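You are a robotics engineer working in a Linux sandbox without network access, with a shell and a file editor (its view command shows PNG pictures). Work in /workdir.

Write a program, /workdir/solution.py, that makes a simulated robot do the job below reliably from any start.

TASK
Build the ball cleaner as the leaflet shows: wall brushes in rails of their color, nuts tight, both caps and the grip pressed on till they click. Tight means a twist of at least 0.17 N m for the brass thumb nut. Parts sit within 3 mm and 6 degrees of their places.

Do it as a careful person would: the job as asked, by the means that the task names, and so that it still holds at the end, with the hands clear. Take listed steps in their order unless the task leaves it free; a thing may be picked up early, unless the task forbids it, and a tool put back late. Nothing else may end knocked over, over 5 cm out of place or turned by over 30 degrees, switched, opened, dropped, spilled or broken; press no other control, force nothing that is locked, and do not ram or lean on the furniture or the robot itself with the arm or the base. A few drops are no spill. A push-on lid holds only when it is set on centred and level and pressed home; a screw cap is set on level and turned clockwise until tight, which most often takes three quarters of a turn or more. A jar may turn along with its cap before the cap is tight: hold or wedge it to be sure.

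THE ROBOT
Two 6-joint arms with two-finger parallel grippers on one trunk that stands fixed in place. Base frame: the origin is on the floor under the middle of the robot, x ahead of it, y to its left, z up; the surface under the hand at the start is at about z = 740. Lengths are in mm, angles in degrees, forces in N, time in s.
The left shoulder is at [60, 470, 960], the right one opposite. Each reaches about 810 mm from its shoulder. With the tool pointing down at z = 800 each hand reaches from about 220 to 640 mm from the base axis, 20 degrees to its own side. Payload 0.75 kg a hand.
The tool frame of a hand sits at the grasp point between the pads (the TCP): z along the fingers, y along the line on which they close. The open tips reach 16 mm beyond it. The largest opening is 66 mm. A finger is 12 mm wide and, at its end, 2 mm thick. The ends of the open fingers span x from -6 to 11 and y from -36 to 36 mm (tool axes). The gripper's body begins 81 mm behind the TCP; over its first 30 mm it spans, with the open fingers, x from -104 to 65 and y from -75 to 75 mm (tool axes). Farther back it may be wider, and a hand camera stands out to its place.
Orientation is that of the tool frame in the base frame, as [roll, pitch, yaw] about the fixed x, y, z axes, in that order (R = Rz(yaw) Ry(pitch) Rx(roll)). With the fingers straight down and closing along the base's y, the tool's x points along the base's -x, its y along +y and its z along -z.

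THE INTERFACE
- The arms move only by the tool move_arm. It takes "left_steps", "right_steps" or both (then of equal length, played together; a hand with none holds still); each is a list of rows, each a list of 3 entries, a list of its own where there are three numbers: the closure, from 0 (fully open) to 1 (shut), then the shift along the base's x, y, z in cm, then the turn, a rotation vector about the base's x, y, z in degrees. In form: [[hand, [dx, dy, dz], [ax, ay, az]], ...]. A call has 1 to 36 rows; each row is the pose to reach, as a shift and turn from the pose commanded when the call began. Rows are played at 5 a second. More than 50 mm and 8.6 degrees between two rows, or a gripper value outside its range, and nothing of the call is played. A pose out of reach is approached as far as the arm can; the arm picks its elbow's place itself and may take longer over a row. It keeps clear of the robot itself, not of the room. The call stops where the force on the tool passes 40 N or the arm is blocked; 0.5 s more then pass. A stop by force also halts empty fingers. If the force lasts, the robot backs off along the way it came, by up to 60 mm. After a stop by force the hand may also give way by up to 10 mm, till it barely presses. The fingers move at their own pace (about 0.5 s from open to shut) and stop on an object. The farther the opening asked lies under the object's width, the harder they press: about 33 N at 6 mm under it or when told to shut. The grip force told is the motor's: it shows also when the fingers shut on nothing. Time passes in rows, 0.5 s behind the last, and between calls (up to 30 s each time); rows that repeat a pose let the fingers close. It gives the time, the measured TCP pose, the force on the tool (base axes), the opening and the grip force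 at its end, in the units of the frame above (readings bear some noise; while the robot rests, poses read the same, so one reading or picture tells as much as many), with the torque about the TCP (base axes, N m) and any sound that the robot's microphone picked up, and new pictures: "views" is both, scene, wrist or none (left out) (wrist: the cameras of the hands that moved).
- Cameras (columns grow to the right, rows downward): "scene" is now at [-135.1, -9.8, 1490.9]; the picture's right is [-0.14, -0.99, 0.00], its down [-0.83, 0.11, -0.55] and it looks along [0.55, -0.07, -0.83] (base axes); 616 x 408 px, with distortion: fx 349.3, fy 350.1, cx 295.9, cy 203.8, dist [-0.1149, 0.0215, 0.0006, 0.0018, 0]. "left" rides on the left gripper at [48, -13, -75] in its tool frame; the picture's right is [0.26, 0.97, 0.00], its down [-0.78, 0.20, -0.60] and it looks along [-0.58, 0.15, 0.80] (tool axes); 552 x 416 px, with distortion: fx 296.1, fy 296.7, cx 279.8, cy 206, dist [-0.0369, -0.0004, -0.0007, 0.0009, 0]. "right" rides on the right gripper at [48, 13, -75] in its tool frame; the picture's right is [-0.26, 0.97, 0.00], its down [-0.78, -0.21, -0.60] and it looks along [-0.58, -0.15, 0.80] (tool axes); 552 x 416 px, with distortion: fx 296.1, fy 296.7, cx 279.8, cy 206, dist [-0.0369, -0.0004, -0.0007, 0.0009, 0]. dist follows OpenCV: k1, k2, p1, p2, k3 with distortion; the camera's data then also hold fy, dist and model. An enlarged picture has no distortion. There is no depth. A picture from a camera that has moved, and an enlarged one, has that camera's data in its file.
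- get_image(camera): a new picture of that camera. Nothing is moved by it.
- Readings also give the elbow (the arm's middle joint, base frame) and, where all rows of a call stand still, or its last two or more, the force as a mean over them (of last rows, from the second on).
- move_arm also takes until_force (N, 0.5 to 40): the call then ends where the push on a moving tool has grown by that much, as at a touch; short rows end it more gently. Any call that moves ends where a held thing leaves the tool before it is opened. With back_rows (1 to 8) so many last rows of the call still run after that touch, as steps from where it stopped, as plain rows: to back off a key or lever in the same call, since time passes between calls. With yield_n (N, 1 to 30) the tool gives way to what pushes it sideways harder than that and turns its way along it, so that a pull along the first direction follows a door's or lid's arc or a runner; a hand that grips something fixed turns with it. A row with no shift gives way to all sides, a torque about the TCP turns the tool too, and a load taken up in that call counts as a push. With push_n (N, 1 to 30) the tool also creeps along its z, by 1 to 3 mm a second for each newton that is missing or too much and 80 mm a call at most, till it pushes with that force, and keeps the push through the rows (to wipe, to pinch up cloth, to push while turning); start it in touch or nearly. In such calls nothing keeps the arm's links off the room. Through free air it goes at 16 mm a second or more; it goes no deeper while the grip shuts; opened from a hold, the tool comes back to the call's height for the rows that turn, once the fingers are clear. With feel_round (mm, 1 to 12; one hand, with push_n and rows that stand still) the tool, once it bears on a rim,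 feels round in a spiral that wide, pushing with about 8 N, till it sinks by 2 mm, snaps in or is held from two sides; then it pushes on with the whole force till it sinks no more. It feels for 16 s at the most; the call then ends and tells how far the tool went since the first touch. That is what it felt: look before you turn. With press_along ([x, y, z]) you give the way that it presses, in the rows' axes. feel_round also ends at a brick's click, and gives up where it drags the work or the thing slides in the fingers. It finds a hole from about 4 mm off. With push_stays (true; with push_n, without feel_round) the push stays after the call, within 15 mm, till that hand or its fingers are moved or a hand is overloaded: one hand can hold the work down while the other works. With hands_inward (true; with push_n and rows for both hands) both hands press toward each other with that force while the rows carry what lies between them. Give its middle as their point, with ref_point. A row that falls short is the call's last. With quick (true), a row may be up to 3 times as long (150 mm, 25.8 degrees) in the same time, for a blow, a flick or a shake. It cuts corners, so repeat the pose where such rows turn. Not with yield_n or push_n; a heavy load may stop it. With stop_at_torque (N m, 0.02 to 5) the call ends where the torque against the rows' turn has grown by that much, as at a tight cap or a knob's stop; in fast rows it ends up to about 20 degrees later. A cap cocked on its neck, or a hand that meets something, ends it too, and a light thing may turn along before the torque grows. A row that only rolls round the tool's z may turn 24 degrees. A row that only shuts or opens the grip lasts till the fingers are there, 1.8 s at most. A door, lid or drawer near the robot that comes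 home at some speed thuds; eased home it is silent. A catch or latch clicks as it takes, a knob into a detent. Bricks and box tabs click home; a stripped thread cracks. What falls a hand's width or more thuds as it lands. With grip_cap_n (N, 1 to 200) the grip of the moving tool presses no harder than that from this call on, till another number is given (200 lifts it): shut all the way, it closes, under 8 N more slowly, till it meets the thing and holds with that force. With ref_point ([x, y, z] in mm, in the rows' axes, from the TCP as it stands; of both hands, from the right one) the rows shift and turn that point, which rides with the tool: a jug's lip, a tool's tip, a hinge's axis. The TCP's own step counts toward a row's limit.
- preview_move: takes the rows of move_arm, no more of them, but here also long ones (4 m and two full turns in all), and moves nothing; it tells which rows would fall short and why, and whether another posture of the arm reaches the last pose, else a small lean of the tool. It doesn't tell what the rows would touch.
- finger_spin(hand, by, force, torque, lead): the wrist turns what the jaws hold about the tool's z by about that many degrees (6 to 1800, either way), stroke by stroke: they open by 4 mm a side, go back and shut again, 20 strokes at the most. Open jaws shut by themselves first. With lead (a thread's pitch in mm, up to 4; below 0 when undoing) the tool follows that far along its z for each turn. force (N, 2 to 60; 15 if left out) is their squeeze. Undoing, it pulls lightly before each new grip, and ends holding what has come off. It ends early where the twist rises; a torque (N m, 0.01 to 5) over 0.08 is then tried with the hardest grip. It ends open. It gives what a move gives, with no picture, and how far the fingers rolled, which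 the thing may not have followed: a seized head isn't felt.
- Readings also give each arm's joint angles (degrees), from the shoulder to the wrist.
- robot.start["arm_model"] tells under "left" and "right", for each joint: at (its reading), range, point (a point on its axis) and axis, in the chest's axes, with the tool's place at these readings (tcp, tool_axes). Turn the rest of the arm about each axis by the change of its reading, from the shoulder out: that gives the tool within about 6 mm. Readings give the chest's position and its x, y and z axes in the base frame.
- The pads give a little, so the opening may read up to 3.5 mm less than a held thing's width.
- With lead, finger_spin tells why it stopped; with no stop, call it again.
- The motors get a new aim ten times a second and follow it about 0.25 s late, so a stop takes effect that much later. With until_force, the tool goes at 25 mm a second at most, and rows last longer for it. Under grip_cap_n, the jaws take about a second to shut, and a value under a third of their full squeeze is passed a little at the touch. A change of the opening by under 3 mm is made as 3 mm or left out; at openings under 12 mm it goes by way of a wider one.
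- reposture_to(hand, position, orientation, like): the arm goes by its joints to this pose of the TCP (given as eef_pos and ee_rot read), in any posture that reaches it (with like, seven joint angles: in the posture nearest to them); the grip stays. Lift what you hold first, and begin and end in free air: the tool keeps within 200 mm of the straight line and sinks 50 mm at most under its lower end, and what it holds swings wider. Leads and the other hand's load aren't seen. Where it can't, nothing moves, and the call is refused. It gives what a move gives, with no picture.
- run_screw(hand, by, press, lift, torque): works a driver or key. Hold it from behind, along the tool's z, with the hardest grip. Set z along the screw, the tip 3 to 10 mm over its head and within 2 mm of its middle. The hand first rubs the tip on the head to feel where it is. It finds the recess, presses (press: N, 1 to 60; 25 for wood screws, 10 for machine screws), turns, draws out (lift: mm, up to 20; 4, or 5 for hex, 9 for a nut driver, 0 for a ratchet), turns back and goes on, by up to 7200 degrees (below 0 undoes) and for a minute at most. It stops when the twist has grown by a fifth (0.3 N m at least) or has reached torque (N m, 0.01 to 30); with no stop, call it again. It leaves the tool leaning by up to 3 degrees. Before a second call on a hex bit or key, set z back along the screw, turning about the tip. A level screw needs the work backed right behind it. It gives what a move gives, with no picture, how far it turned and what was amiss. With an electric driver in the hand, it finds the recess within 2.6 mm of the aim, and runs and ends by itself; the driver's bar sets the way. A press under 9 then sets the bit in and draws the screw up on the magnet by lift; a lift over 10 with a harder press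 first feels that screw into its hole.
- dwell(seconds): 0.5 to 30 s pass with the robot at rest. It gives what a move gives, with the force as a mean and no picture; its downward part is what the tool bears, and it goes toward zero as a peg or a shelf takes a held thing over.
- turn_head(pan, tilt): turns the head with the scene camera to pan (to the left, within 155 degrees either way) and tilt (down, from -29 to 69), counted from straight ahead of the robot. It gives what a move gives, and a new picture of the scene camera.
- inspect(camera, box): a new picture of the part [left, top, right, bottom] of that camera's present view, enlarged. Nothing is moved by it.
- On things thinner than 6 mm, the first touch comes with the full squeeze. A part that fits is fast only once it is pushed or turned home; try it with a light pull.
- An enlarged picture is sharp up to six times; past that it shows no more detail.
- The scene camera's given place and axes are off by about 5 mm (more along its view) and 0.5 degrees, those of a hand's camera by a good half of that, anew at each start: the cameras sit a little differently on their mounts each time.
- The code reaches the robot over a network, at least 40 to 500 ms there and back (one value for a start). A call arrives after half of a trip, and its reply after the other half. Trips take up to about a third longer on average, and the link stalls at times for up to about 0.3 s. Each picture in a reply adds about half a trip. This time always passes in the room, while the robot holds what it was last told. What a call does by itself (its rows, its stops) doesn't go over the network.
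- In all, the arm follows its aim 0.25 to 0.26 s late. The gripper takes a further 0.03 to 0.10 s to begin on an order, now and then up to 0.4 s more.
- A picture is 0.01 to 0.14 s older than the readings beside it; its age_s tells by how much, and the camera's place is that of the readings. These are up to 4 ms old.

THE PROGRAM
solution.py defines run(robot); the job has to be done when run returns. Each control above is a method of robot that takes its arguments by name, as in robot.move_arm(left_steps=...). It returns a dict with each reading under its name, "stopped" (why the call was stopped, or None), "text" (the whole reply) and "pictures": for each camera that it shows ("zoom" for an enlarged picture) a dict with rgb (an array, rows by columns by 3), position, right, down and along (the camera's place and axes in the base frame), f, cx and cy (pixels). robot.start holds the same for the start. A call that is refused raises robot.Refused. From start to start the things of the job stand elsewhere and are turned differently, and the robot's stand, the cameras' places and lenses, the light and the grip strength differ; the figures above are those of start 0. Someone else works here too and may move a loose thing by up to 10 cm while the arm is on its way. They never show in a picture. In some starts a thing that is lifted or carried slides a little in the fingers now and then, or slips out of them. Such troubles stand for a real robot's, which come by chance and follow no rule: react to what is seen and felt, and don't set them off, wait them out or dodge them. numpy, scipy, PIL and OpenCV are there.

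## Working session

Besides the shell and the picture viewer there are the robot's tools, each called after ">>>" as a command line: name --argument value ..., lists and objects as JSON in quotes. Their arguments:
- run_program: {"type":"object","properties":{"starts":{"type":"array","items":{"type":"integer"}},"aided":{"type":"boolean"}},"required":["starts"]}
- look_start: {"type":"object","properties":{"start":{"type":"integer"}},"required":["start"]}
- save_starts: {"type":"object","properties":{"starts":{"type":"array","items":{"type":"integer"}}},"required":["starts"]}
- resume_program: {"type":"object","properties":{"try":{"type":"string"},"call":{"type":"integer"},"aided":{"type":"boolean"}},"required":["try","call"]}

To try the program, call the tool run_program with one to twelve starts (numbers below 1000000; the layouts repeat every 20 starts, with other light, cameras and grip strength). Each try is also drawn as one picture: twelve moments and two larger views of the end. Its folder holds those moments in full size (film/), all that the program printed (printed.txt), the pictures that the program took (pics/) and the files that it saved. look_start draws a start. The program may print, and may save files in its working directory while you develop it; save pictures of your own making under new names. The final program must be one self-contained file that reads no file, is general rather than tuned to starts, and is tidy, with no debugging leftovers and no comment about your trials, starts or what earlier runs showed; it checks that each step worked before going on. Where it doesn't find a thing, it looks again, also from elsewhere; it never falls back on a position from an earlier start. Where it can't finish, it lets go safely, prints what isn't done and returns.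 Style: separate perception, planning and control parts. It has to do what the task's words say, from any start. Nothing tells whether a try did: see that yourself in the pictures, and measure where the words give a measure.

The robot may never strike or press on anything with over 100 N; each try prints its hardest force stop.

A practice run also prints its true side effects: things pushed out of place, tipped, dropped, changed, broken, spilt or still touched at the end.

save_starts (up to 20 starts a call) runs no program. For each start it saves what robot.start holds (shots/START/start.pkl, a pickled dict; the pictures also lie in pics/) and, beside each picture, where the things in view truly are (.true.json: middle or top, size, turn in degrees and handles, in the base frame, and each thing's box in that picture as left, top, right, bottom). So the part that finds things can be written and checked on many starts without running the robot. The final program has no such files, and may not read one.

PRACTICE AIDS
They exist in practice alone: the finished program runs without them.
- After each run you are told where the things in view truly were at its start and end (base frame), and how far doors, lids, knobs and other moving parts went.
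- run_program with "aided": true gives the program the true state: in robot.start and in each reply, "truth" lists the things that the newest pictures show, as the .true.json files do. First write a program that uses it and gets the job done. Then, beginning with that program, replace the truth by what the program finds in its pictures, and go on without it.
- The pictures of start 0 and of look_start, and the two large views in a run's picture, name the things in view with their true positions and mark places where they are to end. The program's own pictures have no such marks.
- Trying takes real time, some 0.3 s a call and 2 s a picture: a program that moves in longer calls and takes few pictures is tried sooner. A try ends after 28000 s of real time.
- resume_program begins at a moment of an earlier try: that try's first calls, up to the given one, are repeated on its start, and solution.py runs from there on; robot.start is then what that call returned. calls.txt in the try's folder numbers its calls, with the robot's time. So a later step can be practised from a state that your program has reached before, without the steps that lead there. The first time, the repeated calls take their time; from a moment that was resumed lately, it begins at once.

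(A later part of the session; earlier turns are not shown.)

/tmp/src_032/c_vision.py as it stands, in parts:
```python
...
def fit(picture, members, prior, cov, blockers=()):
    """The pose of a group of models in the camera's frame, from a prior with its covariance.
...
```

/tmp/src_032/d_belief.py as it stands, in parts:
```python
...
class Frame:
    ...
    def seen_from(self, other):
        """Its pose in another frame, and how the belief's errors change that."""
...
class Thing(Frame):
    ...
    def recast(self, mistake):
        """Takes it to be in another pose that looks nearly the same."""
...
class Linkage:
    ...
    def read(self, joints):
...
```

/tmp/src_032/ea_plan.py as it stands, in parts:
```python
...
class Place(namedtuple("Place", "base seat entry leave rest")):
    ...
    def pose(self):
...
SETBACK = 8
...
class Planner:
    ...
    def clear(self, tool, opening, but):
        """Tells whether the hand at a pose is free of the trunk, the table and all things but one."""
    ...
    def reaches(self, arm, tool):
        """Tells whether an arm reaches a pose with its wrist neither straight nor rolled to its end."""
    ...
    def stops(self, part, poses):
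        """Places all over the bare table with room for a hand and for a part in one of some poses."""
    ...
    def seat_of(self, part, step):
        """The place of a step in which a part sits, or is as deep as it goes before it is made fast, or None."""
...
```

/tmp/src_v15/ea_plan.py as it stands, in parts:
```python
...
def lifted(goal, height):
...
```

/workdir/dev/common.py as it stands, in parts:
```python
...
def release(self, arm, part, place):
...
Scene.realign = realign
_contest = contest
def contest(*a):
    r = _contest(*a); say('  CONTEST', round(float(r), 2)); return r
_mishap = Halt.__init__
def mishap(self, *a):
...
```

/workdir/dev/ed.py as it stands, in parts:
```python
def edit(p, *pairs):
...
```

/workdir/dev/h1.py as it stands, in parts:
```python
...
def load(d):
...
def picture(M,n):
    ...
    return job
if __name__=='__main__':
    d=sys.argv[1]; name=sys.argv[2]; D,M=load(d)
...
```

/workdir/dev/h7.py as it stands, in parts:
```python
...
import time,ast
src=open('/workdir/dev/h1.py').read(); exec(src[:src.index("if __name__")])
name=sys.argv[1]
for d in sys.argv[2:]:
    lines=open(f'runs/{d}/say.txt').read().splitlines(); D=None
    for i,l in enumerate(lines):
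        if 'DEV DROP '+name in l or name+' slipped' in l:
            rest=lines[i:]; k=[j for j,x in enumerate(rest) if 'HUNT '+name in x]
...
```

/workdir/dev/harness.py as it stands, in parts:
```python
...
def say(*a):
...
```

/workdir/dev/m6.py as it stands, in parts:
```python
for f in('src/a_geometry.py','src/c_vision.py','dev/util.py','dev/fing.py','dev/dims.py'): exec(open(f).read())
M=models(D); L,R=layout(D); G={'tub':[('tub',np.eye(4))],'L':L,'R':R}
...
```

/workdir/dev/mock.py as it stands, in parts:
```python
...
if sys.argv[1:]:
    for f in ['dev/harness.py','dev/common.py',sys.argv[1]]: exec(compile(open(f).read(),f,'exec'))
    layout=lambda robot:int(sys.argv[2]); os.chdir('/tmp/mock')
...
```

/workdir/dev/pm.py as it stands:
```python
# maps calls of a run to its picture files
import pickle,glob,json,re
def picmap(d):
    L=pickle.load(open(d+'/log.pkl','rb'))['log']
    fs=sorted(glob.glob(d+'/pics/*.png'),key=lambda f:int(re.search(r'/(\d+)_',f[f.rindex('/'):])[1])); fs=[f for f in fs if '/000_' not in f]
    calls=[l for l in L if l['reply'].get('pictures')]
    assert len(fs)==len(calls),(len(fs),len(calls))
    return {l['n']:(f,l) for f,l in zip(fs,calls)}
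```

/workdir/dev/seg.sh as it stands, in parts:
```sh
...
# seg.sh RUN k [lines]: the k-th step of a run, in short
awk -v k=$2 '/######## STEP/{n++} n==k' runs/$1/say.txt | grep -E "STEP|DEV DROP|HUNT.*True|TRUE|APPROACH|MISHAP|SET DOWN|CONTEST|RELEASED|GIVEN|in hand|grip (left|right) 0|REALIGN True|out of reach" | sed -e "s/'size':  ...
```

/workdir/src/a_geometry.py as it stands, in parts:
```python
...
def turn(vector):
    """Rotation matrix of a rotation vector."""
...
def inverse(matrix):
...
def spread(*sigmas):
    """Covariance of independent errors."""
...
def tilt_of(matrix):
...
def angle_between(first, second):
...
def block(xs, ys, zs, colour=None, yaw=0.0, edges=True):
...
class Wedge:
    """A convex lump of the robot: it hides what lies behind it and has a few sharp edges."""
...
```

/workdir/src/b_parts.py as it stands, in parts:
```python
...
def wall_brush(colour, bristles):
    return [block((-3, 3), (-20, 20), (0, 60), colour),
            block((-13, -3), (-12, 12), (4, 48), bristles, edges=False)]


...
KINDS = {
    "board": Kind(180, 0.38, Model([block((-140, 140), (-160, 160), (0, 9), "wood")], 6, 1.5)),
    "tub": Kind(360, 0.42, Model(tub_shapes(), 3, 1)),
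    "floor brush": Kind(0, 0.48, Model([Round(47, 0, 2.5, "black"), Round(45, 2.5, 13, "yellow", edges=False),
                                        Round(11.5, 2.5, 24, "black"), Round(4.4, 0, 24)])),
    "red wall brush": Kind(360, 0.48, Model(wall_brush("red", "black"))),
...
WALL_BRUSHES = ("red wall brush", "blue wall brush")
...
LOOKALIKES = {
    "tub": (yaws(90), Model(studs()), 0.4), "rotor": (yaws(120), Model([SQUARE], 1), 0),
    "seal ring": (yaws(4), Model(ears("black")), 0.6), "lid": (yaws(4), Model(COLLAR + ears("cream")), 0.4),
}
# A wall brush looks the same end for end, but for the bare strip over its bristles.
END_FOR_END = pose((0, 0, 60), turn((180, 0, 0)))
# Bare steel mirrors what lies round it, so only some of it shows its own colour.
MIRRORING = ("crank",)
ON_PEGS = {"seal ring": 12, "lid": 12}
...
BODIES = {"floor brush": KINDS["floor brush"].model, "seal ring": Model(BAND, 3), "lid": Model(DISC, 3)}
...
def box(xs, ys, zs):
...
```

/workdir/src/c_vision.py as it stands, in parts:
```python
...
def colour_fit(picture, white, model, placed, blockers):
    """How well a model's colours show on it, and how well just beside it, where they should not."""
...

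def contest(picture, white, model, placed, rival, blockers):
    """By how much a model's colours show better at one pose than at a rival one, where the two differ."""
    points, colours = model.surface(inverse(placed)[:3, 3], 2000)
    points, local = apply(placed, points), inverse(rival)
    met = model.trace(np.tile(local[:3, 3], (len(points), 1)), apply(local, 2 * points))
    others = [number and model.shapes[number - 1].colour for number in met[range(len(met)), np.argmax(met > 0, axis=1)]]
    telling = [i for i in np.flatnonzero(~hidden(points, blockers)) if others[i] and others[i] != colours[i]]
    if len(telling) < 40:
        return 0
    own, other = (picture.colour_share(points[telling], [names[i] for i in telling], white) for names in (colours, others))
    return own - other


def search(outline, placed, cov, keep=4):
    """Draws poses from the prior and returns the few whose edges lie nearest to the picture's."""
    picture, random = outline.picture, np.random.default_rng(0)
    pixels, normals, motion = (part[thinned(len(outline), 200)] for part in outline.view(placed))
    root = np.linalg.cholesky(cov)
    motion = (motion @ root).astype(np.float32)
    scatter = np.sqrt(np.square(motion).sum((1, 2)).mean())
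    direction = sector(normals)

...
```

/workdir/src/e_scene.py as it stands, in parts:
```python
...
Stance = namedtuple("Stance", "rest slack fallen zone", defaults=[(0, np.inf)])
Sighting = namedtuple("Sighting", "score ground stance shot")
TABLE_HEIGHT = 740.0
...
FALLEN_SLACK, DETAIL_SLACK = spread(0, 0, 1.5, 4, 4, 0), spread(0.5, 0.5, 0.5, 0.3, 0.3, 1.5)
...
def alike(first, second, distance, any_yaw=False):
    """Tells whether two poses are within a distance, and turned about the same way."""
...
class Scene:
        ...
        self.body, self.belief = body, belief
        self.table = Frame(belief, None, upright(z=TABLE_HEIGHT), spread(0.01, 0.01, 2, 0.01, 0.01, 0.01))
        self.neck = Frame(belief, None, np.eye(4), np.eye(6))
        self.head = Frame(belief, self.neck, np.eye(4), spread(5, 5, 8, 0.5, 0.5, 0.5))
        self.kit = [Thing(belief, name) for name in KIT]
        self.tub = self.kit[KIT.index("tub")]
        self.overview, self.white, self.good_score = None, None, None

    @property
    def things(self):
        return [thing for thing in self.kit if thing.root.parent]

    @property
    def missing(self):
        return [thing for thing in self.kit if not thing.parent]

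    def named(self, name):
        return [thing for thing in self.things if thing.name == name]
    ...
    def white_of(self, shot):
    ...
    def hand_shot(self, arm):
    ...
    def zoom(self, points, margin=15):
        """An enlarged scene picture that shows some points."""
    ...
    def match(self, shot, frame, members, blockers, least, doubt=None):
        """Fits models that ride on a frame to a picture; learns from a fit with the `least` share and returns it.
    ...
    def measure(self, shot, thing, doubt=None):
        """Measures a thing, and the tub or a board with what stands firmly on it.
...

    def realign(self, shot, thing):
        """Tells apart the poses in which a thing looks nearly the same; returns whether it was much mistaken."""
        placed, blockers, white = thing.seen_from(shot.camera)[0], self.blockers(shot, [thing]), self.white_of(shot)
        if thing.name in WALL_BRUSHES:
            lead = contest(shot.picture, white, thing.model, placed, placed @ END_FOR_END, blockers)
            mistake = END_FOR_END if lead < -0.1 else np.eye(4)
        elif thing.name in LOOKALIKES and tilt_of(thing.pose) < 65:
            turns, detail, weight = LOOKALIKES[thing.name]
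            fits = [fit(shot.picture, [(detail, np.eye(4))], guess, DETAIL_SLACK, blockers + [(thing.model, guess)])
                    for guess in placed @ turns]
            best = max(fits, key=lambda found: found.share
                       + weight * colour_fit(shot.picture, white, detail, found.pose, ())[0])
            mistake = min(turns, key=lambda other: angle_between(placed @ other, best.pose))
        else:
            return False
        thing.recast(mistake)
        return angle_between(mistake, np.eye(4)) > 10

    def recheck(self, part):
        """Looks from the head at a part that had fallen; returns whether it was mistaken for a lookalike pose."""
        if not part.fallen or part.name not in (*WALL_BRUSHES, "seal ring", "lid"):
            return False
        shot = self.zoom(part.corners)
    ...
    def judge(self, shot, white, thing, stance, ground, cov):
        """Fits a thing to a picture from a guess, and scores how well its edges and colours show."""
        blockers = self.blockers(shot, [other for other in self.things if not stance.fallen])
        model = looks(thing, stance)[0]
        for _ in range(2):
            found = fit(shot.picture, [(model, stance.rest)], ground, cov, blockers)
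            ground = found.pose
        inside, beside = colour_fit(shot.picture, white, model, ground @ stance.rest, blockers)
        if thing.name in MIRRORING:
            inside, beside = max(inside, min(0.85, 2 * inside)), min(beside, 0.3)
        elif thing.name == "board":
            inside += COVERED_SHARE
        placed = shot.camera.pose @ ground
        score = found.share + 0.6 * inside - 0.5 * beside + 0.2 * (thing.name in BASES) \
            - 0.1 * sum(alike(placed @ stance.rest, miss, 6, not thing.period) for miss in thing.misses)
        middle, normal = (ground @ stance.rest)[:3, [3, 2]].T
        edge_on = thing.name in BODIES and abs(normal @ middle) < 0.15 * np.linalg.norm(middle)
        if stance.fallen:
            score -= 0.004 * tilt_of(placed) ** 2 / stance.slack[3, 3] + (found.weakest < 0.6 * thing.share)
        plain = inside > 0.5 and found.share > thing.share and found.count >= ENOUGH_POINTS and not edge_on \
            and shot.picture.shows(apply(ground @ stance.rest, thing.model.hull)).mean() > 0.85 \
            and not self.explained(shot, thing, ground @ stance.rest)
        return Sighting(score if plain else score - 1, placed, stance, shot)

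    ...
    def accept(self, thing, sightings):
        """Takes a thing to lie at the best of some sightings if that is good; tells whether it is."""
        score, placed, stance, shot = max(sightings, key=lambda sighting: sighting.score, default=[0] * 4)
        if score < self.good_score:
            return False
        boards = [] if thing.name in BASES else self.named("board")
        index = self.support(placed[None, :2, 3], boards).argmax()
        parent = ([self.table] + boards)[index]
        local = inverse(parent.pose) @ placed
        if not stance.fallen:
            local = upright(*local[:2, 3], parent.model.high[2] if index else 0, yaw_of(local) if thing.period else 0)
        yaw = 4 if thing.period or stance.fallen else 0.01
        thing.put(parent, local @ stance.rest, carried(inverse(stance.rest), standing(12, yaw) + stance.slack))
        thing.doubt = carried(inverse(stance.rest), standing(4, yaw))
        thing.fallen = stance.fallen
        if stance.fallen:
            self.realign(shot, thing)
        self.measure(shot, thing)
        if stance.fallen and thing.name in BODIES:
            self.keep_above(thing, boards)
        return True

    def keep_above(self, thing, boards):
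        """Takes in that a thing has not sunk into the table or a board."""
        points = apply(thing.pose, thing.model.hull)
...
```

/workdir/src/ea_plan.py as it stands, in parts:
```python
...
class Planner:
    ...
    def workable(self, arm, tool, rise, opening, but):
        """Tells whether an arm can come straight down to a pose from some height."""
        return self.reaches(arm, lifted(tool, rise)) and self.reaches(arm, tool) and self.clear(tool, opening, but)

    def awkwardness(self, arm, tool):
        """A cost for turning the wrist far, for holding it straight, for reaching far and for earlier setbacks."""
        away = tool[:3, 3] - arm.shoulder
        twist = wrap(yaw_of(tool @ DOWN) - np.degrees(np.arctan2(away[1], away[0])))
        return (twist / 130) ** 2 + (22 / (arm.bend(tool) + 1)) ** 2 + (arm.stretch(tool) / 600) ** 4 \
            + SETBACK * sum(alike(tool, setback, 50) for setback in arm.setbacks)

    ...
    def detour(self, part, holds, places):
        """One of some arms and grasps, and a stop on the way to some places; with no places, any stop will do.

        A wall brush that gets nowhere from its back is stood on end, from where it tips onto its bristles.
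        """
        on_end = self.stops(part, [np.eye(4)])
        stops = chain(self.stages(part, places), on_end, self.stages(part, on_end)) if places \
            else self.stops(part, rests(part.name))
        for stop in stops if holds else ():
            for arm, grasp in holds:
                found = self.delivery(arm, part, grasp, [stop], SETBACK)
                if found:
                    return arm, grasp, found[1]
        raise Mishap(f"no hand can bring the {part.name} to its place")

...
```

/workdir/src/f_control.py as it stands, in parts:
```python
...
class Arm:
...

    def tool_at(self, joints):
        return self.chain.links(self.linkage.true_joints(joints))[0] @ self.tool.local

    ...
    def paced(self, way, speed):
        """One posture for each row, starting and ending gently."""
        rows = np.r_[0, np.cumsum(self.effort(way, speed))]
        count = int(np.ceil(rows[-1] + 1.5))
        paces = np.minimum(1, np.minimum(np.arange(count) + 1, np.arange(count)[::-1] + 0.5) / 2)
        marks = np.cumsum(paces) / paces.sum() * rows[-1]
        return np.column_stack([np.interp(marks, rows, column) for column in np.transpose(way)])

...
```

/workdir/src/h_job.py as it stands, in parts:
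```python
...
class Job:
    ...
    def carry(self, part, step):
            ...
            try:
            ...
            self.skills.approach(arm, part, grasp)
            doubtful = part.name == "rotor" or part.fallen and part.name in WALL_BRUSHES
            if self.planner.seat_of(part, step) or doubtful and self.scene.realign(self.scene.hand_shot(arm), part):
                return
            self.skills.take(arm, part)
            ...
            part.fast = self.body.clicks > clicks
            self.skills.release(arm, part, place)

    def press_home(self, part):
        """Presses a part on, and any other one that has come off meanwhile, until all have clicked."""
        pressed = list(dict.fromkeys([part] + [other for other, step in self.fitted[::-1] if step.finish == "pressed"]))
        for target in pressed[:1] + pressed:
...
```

View /tmp/m.png

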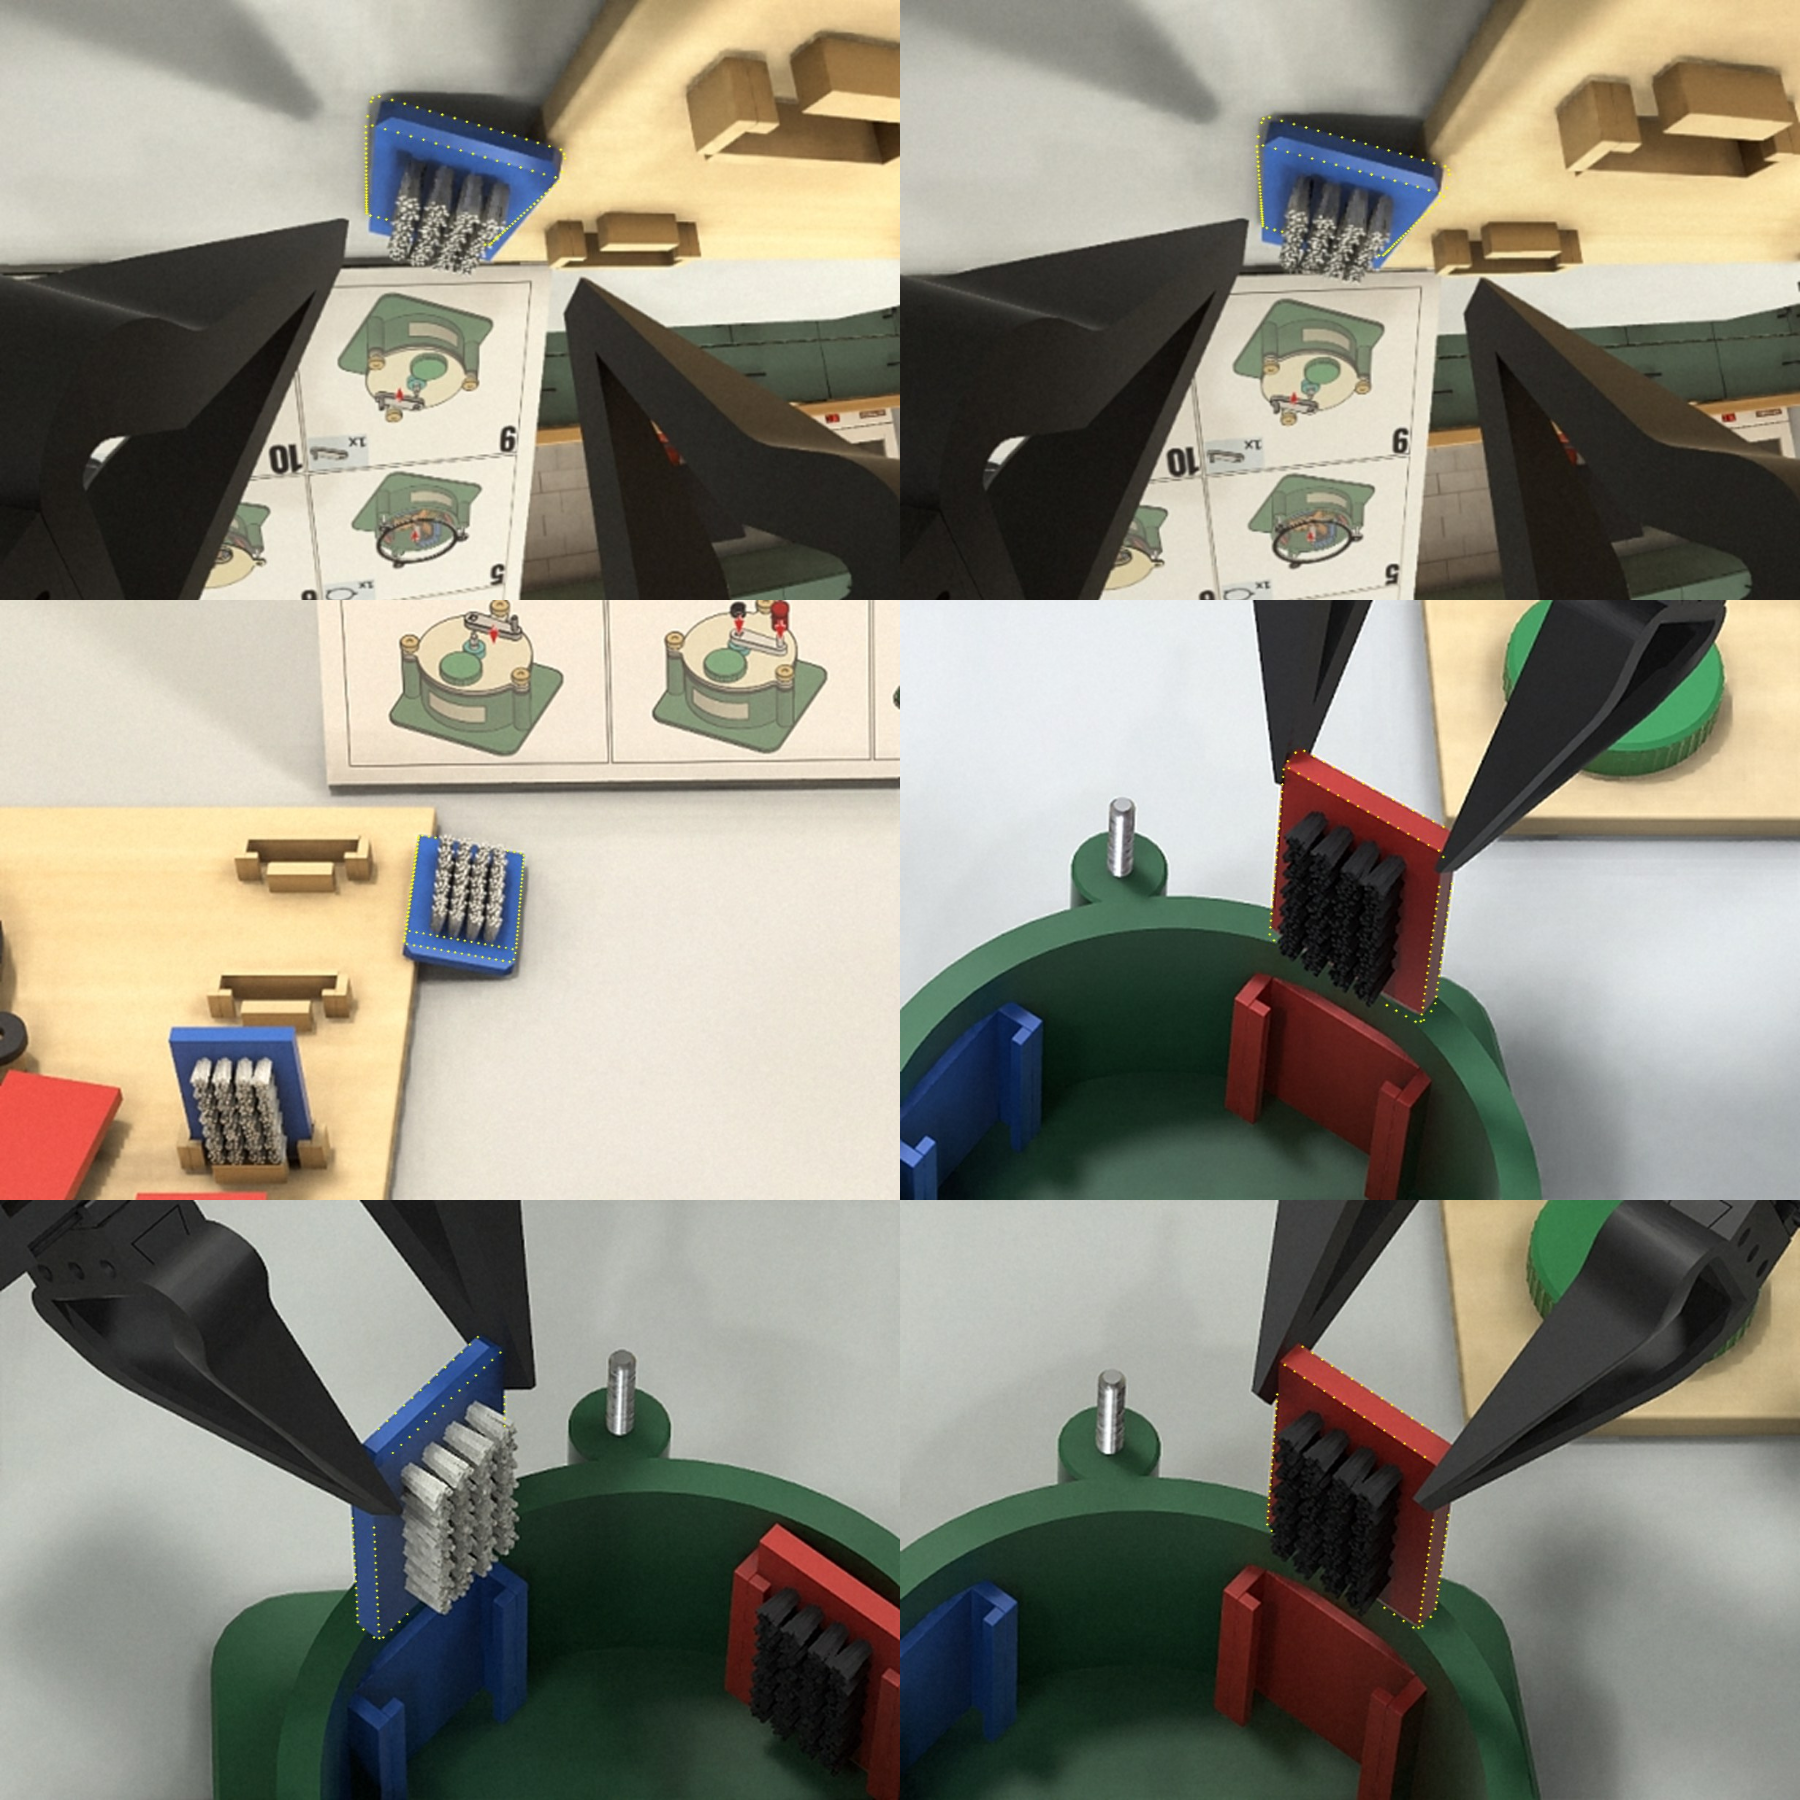

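```bash
cd /workdir; cat > dev/f2.py <<'EOF'
src=open('/workdir/dev/h1.py').read(); exec(src[:src.index("if __name__")])
def rim(x,y,z): return [(-x,-y,z),(x,-y,z),(x,y,z),(-x,y,z)]
def plate(h,ix,iy,sh=0):
    rims=[rim(3-ix-sh,20-iy-sh,sh),rim(3-sh,20-sh,h+sh/2),rim(3-sh,20-sh,60-sh)]
    lines=[(r[i],r[i-1]) for r in rims for i in range(4)]+list(zip(rims[0],rims[1]))
    return Wedge(sum(rims,[]),lines)
BR=box((-13,-3.1),(-13,13),(10,50))
LABEL={('032_start143',50):-1,('032_start146',47):1,('032_start146',130):-1,('032_start140',53):1,('032_start152',46):1}
P=[(2.5,2,2),(3,1.5,1.5),(2,2,2),(3,2,3)]
for d in sys.argv[1:]:
    lines=open(f'runs/{d}/say.txt').read().splitlines(); D,M=load('runs/'+d); N=lambda l:int(re.match(r'\[(\d+)',l)[1])
    marks=[N(l) for l in lines if '######## STEP' in l]+[9999]
    for l in [l for l in lines if 'DEV DROP' in l and 'wall' in l]:
        a=N(l); b=min(m for m in marks if m>a); name=re.search(r'DROP (\w+ wall brush)',l)[1]; model=KINDS[name].model
        if (d,a) not in LABEL: continue
        fs=[f for f in D['fits'] if a+7<f['n']<=b and f['name']==name and f['share']>0.55 and f['n'] in M and (tilt_of(f['world'])>30 or f['world'][2,3]>790)][:16]
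        print(d,a,LABEL[d,a]); print('            ',' '.join(f"{f['n']:3d}{f['cam'][0]}{'B' if f['world'][2,0]>.5 else 'b' if f['world'][2,0]<-.5 else 'U'}" for f in fs))
        pics=[picture(M,f['n']) for f in fs]
        for p in P:
            out=[]
            for f,pic in zip(fs,pics):
                bl=[]
                if f['cam']!='scene':
                    mount=inverse(f['campose'])@[x for x in [None]][0] if 0 else None
                r=[fit(pic,[(plate(*p),np.eye(4))],g,spread(.5,.3,1,.7,.7,.7),[(plate(*p,.3),g),(BR,g)]) for g in (f['pose'],f['pose']@END_FOR_END)]
                out.append(f"{LABEL[d,a]*(r[0].share-r[1].share):+.2f}")
            print(f'{str(p):13s}',' '.join(out),flush=True)
EOF
python3 dev/f2.py 032_start143 032_start146 > /tmp/o1 & python3 dev/f2.py 032_start140 032_start152 > /tmp/o2; wait; cat /tmp/o1 /tmp/o2
```

```text
032_start143 50 -1
              59sB  61lB  63lB  69lB  71lB  77lB  80rB  83rB  89rB  91rU  92sU  94rU
(2.5, 2, 2)   +0.09 +0.09 +0.08 +0.14 +0.14 +0.10 -0.08 -0.33 -0.20 -0.26 -0.24 -0.35
(3, 1.5, 1.5) +0.10 +0.11 +0.12 +0.11 +0.11 +0.12 +0.09 -0.15 -0.11 -0.05 -0.15 -0.24
(2, 2, 2)     +0.09 +0.10 +0.15 +0.20 +0.19 +0.14 +0.24 -0.27 -0.19 -0.30 -0.28 -0.35
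(3, 2, 3)     +0.07 +0.03 +0.12 +0.11 +0.09 +0.08 -0.07 -0.32 -0.21 -0.43 -0.36 -0.31
032_start146 47 1
              56sB  58lB  60lB  65lB  67lB  73lB  75lB  77lB  84lB  86lB  93lB  96rB  98rB 103rB 105rU 106sU
(2.5, 2, 2)   +0.00 +0.10 +0.05 +0.28 +0.21 +0.09 -0.26 -0.23 -0.14 -0.14 -0.29 +0.26 +0.12 +0.07 +0.05 +0.31
(3, 1.5, 1.5) +0.03 +0.13 +0.10 +0.21 +0.13 +0.14 -0.06 -0.25 -0.07 -0.34 -0.42 +0.27 +0.32 +0.22 +0.20 +0.22
(2, 2, 2)     +0.10 +0.17 +0.16 +0.26 +0.21 +0.03 +0.05 -0.09 -0.20 -0.40 -0.20 +0.12 +0.02 +0.32 +0.32 +0.41
(3, 2, 3)     +0.17 +0.10 +0.13 +0.13 +0.07 +0.10 -0.13 -0.35 -0.01 -0.15 -0.40 +0.21 +0.26 +0.01 -0.02 +0.14
032_start146 130 -1
             139sB 141lB 143lB 148lB 150lB 156lB 158lB 160lB 165lB 167lU 168sU 170lU
(2.5, 2, 2)   +0.08 +0.03 +0.15 +0.04 +0.04 +0.19 -0.18 -0.28 -0.23 -0.34 -0.17 -0.43
(3, 1.5, 1.5) +0.12 +0.11 -0.05 +0.23 +0.10 +0.17 -0.34 -0.02 -0.05 -0.27 -0.31 -0.29
(2, 2, 2)     +0.01 +0.06 +0.12 +0.17 +0.17 +0.13 -0.37 -0.21 -0.22 -0.30 -0.19 -0.42
(3, 2, 3)     +0.15 -0.02 +0.02 +0.08 +0.06 +0.05 -0.22 -0.25 -0.25 -0.28 -0.25 -0.38
032_start140 53 1
              83lB  85lB  87lB  92lB  94lB 100lB 103rB 105rB 112rB 114rB 120rB 122rB 124rB 129rB 131rU 132sU
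(2.5, 2, 2)   +0.12 +0.10 +0.02 -0.10 -0.07 -0.08 +0.16 -0.02 +0.01 -0.02 +0.12 +0.22 +0.04 +0.34 +0.35 +0.23
(3, 1.5, 1.5) +0.00 +0.04 +0.24 +0.17 +0.11 +0.20 +0.13 +0.12 +0.16 +0.20 +0.14 +0.31 +0.28 +0.16 +0.18 +0.25
(2, 2, 2)     +0.14 +0.02 +0.09 -0.09 -0.05 +0.01 +0.07 -0.03 -0.06 -0.06 -0.01 +0.04 +0.34 +0.35 +0.34 +0.38
(3, 2, 3)     +0.01 +0.13 +0.08 +0.02 -0.00 +0.09 +0.29 +0.13 +0.05 +0.04 +0.34 +0.32 +0.04 +0.35 +0.35 +0.18
032_start152 46 1
              55sB  57lB  65lB  67lB  73lB  76rB  78rB  85rB  88rU  89sU  91rU
(2.5, 2, 2)   +0.15 -0.07 +0.23 +0.18 +0.19 -0.00 +0.12 +0.13 +0.22 +0.17 +0.43
(3, 1.5, 1.5) +0.16 +0.07 +0.42 +0.34 +0.10 +0.21 +0.37 +0.24 +0.37 +0.35 +0.61
(2, 2, 2)     +0.10 +0.21 +0.10 +0.02 +0.23 +0.02 +0.21 -0.17 +0.17 +0.32 +0.38
(3, 2, 3)     +0.05 -0.05 +0.27 +0.24 +0.06 +0.05 +0.24 +0.06 +0.19 +0.15 +0.39
```

```bash
cd /workdir; cat > /tmp/e.py <<'EOF'
exec(open('dev/ed.py').read())
import re
s=open('src/c_vision.py').read(); a=s.index('def contest('); b=s.index('def search('); open('src/c_vision.py','w').write(s[:a]+s[b:])
edit('src/b_parts.py',
('''# A wall brush looks the same end for end, but for the bare strip over its bristles.
END_FOR_END = pose((0, 0, 60), turn((180, 0, 0)))
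''',''),
('block((-13, -3), (-12, 12), (4, 48), bristles','block((-13, -3), (-12, 12), (9, 50), bristles'))
s=open('src/e_scene.py').read(); a=s.index('    def realign('); b=s.index('    @property\n    def bearers')
s=s[:a]+'''    def realign(self, shot, thing):
        """Tells apart the turns at which a thing looks nearly the same; returns whether it was much mistaken."""
        if thing.name not in LOOKALIKES or tilt_of(thing.pose) > 65:
            return False
        placed, blockers, white = thing.seen_from(shot.camera)[0], self.blockers(shot, [thing]), self.white_of(shot)
        turns, detail, weight = LOOKALIKES[thing.name]
        fits = [fit(shot.picture, [(detail, np.eye(4))], guess, DETAIL_SLACK, blockers + [(thing.model, guess)])
                for guess in placed @ turns]
        best = max(fits, key=lambda found: found.share
                   + weight * colour_fit(shot.picture, white, detail, found.pose, ())[0])
        mistake = min(turns, key=lambda other: angle_between(placed @ other, best.pose))
        thing.recast(mistake)
        return angle_between(mistake, np.eye(4)) > 10

    def recheck(self, part):
        """Looks from the head at a part with ears that had fallen; returns whether its turn was mistaken."""
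        if not part.fallen or part.name not in ON_PEGS:
            return False
        shot = self.zoom(part.corners)
        return bool(self.measure(shot, part)) and self.realign(shot, part)

'''+s[b:]
open('src/e_scene.py','w').write(s)
edit('src/e_scene.py',
('"score ground stance shot")','"score count ground stance shot")'),
('return Sighting(score if plain else score - 1, placed, stance, shot)','return Sighting(score if plain else score - 1, found.count, placed, stance, shot)'),
('''        """Takes a thing to lie at the best of some sightings if that is good; tells whether it is."""
        score, placed, stance, shot = max(sightings, key=lambda sighting: sighting.score, default=[0] * 4)
        if score < self.good_score:
            return False
''','''        """Takes a thing to lie at the good sighting that explains the most edges; tells whether there is one."""
        good = [sighting for sighting in sightings if sighting.score >= self.good_score]
        if not good:
            return False
        _, _, placed, stance, shot = max(good, key=lambda sighting: sighting.score + 0.35 * np.log(sighting.count))
'''),
('''        self.measure(shot, thing)
        if stance.fallen and thing.name in BODIES:
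            self.keep_above(thing, boards)
''','''        self.measure(shot, thing)
        if stance.fallen and thing.name in BODIES:
            self.keep_above(thing, boards)
            sight = thing.seen_from(shot.camera)[0]
            sight = np.r_[sight[:3, 3] @ sight[:3, :3] / np.linalg.norm(sight[:3, 3]), 0, 0, 0]
            thing.doubt = thing.doubt + np.outer(15 * sight, 15 * sight) + spread(0, 0, 0, 6, 6, 0)
'''))
edit('src/f_control.py',
('''        """One posture for each row, starting and ending gently."""
''','''        """One posture for each row, starting and ending gently."""
        way = [way[0], *(joints for a, b in zip(way, way[1:])
                         for joints in np.linspace(a, b, int(np.abs(b - a).max() / 20) + 2)[1:])]
'''))
edit('src/ea_plan.py',
('''        """Tells whether an arm can come straight down to a pose from some height."""
        return self.reaches(arm, lifted(tool, rise)) and self.reaches(arm, tool) and self.clear(tool, opening, but)
''','''        """Tells whether an arm can come straight down to a pose from some height, and has not often failed to."""
        return arm.failures(tool) < 2 and self.reaches(arm, lifted(tool, rise)) and self.reaches(arm, tool) \\
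            and self.clear(tool, opening, but)
'''),
('''            + SETBACK * sum(alike(tool, setback, 50) for setback in arm.setbacks)''','''            + SETBACK * arm.failures(tool)'''),
('''        A wall brush that gets nowhere from its back is stood on end, from where it tips onto its bristles.
        """
        on_end = self.stops(part, [np.eye(4)])
''','''        A wall brush that gets nowhere from the side that it lies on is stood on end, to tip onto the other one.
        """
        on_bristles = part.name in WALL_BRUSHES and part.pose[2, 0] > 0.5
        on_end = self.stops(part, [pose((0, 0, 1.2), turn((0, 22, 0))) if on_bristles else np.eye(4)])
'''))
edit('src/f_control.py',
('''    def tool_at(self, joints):''','''    def failures(self, goal):
        return sum(alike(goal, setback, 50) for setback in self.setbacks)

    def tool_at(self, joints):'''))
edit('src/h_job.py',
('''            doubtful = part.name == "rotor" or part.fallen and part.name in WALL_BRUSHES
            if self.planner.seat_of(part, step) or doubtful and self.scene.realign(self.scene.hand_shot(arm), part):
''','''            if self.planner.seat_of(part, step) \\
                    or part.name == "rotor" and self.scene.realign(self.scene.hand_shot(arm), part):
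'''),
('''            self.skills.release(arm, part, place)

''','''            self.skills.release(arm, part, place)
            if part.name == "rotor" and part.fallen:
                self.scene.realign(self.scene.hand_shot(arm), part)

'''))
s=open('dev/common.py').read(); a=s.index('_contest = contest'); b=s.index('_mishap = '); open('dev/common.py','w').write(s[:a]+s[b:])
EOF
python3 /tmp/e.py; cat dev/s10.py; cat dev/p6.py
```

```text
exec(open('dev/replay.py').read())
src=open('dev/harness.py').read(); exec(src[src.index('def truth_pose'):src.index('def dev_run')])
class Still(Replay):
    def inspect(s, camera, box):
        c=[i for i in range(2,8) if s.log[i]['name']=='inspect']
        return s.reply(min(c,key=lambda i:np.abs(np.array(s.log[i]['args']['box'])-box).sum()))
    def reply(s,i):
        r=Replay.reply(s,i)
        for p in (r.get('pictures') or {}).values():
            v=p['rgb'].astype(np.float32)
            if s.gain is None:
                pic=Picture(p)
                class C: pose=pic.read
                s.gain=1 if not s.level else s.level/table_colour(Shot(pic,C)).mean()*s.cast
            m=v.mean(2,keepdims=True); v=m+(v-m)*s.sat
            p['rgb']=np.clip(v*s.gain,0,255).astype(np.uint8)
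        return r
_accept=Scene.accept
def accept(self,thing,sightings):
    r=_accept(self,thing,sightings); top=sorted(sightings,key=lambda s:-s.score)
    other=[s.score for s in top if np.linalg.norm((s.ground-top[0].ground)[:3,3])>15]
    OUT.append((top[0].score if top else 0,other[0] if other else -1,thing.name[:9])); return r
Scene.accept=accept
for arg in sys.argv[1:]:
    run_,level=arg.split(':'); run_='runs/'+run_; rng=np.random.default_rng(int(level)+len(run_))
    OUT=[]; rb=Still(run_); rb.level=float(level); rb.gain=None; rb.cast=1+0.03*rng.standard_normal(3); rb.sat=rng.uniform(.9,1.1) if rb.level else 1; job=Job(rb); sc=job.scene; t0=time.time()
    job.body.call('move_arm'); sc.survey(*SURVEYS[0])
    k=int(run_.split('start')[1])%20; tr=json.load(open(glob.glob(f'shots/{k}/pics/*scene.true.json')[0]))['things']
    errs=[]
    for t in tr:
        n,T=truth_pose(t)
        if n and sc.named(n):
            b=min(sc.named(n),key=lambda o:np.linalg.norm((o.pose-T)[:2,3])); errs.append((np.linalg.norm((b.pose-T)[:2,3]),abs(wrap(yaw_of(inverse(T)@b.pose),b.period)) if b.period else 0,n))
    print(arg,sc.white.round(),f'{time.time()-t0:.0f}s missing',[t.name for t in sc.missing],'worst',[f'{e[2]} {e[0]:.0f}mm {e[1]:.0f}d' for e in (max(errs),max(errs,key=lambda e:e[1]))],'low',', '.join(f'{n} {a:.2f}' for a,b,n in sorted(OUT)[:4]),flush=True)
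# how often a fallen part can be taken at all: python3 dev/p6.py COUNT only [patch.py]
exec('\n'.join(open('dev/p1.py').read().split('\n')[:50]))
if sys.argv[3:]: exec(open(sys.argv[3]).read())
def fallen(job,part,home,rest,rng):
    sc=job.scene
    while True:
        s=0.04 if rng.random()<0.5 else rng.uniform(0,0.5); spot=home[:2,3]*(1-s)+s*np.array([290,-36])+rng.normal(0,28,2)
        part.put(None,home,tiny)
        T=upright(*spot,0,rng.uniform(0,360))@rest; pts=apply(T,part.model.points)
        h=sc.support(pts[:,:2],sc.bearers).max(0)
        if np.ptp(h)>2: continue
        T=lifted(T,h.max()); pts=apply(T,part.model.points)
        if any(o.name!='board' and np.any(np.all((apply(inverse(o.pose),pts)>o.model.low)&(apply(inverse(o.pose),pts)<o.model.high),axis=1)) for o in sc.things): continue
        part.put(sc.table,inverse(sc.table.pose)@T,tiny); return
def sweep_parts(test,count,only):
    job=setup(); sc=job.scene; P=job.planner; tub=sc.tub; tub.put(sc.table,upright(290,-36,0,5),tiny); rng=np.random.default_rng(1)
    for step in LEAFLET:
        part=max([p for p in sc.named(step.part) if not p.rides_on(tub)],key=lambda p:p.pose[0,3]); home=part.local.copy()
        for rest in rests(part.name) if any(o in part.name for o in only.split(',')) else ():
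            res=[]; t=time.time()
            for i in range(count): fallen(job,part,home,rest,rng); res.append(test(job,part,step))
            print(f'{part.name:16s} rest {tilt_of(rest):3.0f}: {np.mean([bool(r) and "FAIL" not in r and "LOOP" not in r for r in res]):.2f} {time.time()-t:.0f}s',' '.join(r for r in res if len(r)>1),flush=True)
        part.put(sc.table,home,tiny); bring(job,part,step)
def takeable(job,part,step):
    return '+' if next(job.planner.holds(part,part.pose,GRASPS[part.name]),None) else ''
def brought(job,part,step): return ','.join(bring(job,part,step))
sweep_parts(brought if sys.argv[1][0]=='b' else takeable,int(sys.argv[1].lstrip('b')),sys.argv[2])
```

```bash
cd /workdir; ls; wc -l src/*.py; cat build.sh; ls runs | tail -20
```

```text
__pycache__
build.sh
dev
pics
runs
shots
solution.py
src
start0
tool_layouts.py
   318 src/a_geometry.py
   156 src/b_parts.py
   267 src/c_vision.py
   252 src/d_belief.py
   359 src/e_scene.py
   333 src/ea_plan.py
   234 src/f_control.py
   339 src/g_skills.py
   197 src/h_job.py
  2455 total
#!/bin/bash
# build.sh [dev script]: concatenates the sources into solution.py
cd /workdir
if [ -n "$1" ]; then cat src/*.py dev/harness.py dev/common.py "$@" > solution.py; else cat src/*.py > solution.py; fi
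python3 -m py_compile solution.py
031_start112
031_start113
031_start116
031_start117
031_start119
031_start120
031_start121
031_start122
032_start140
032_start141
032_start142
032_start143
032_start144
032_start145
032_start146
032_start147
032_start148
032_start149
032_start150
032_start152
```

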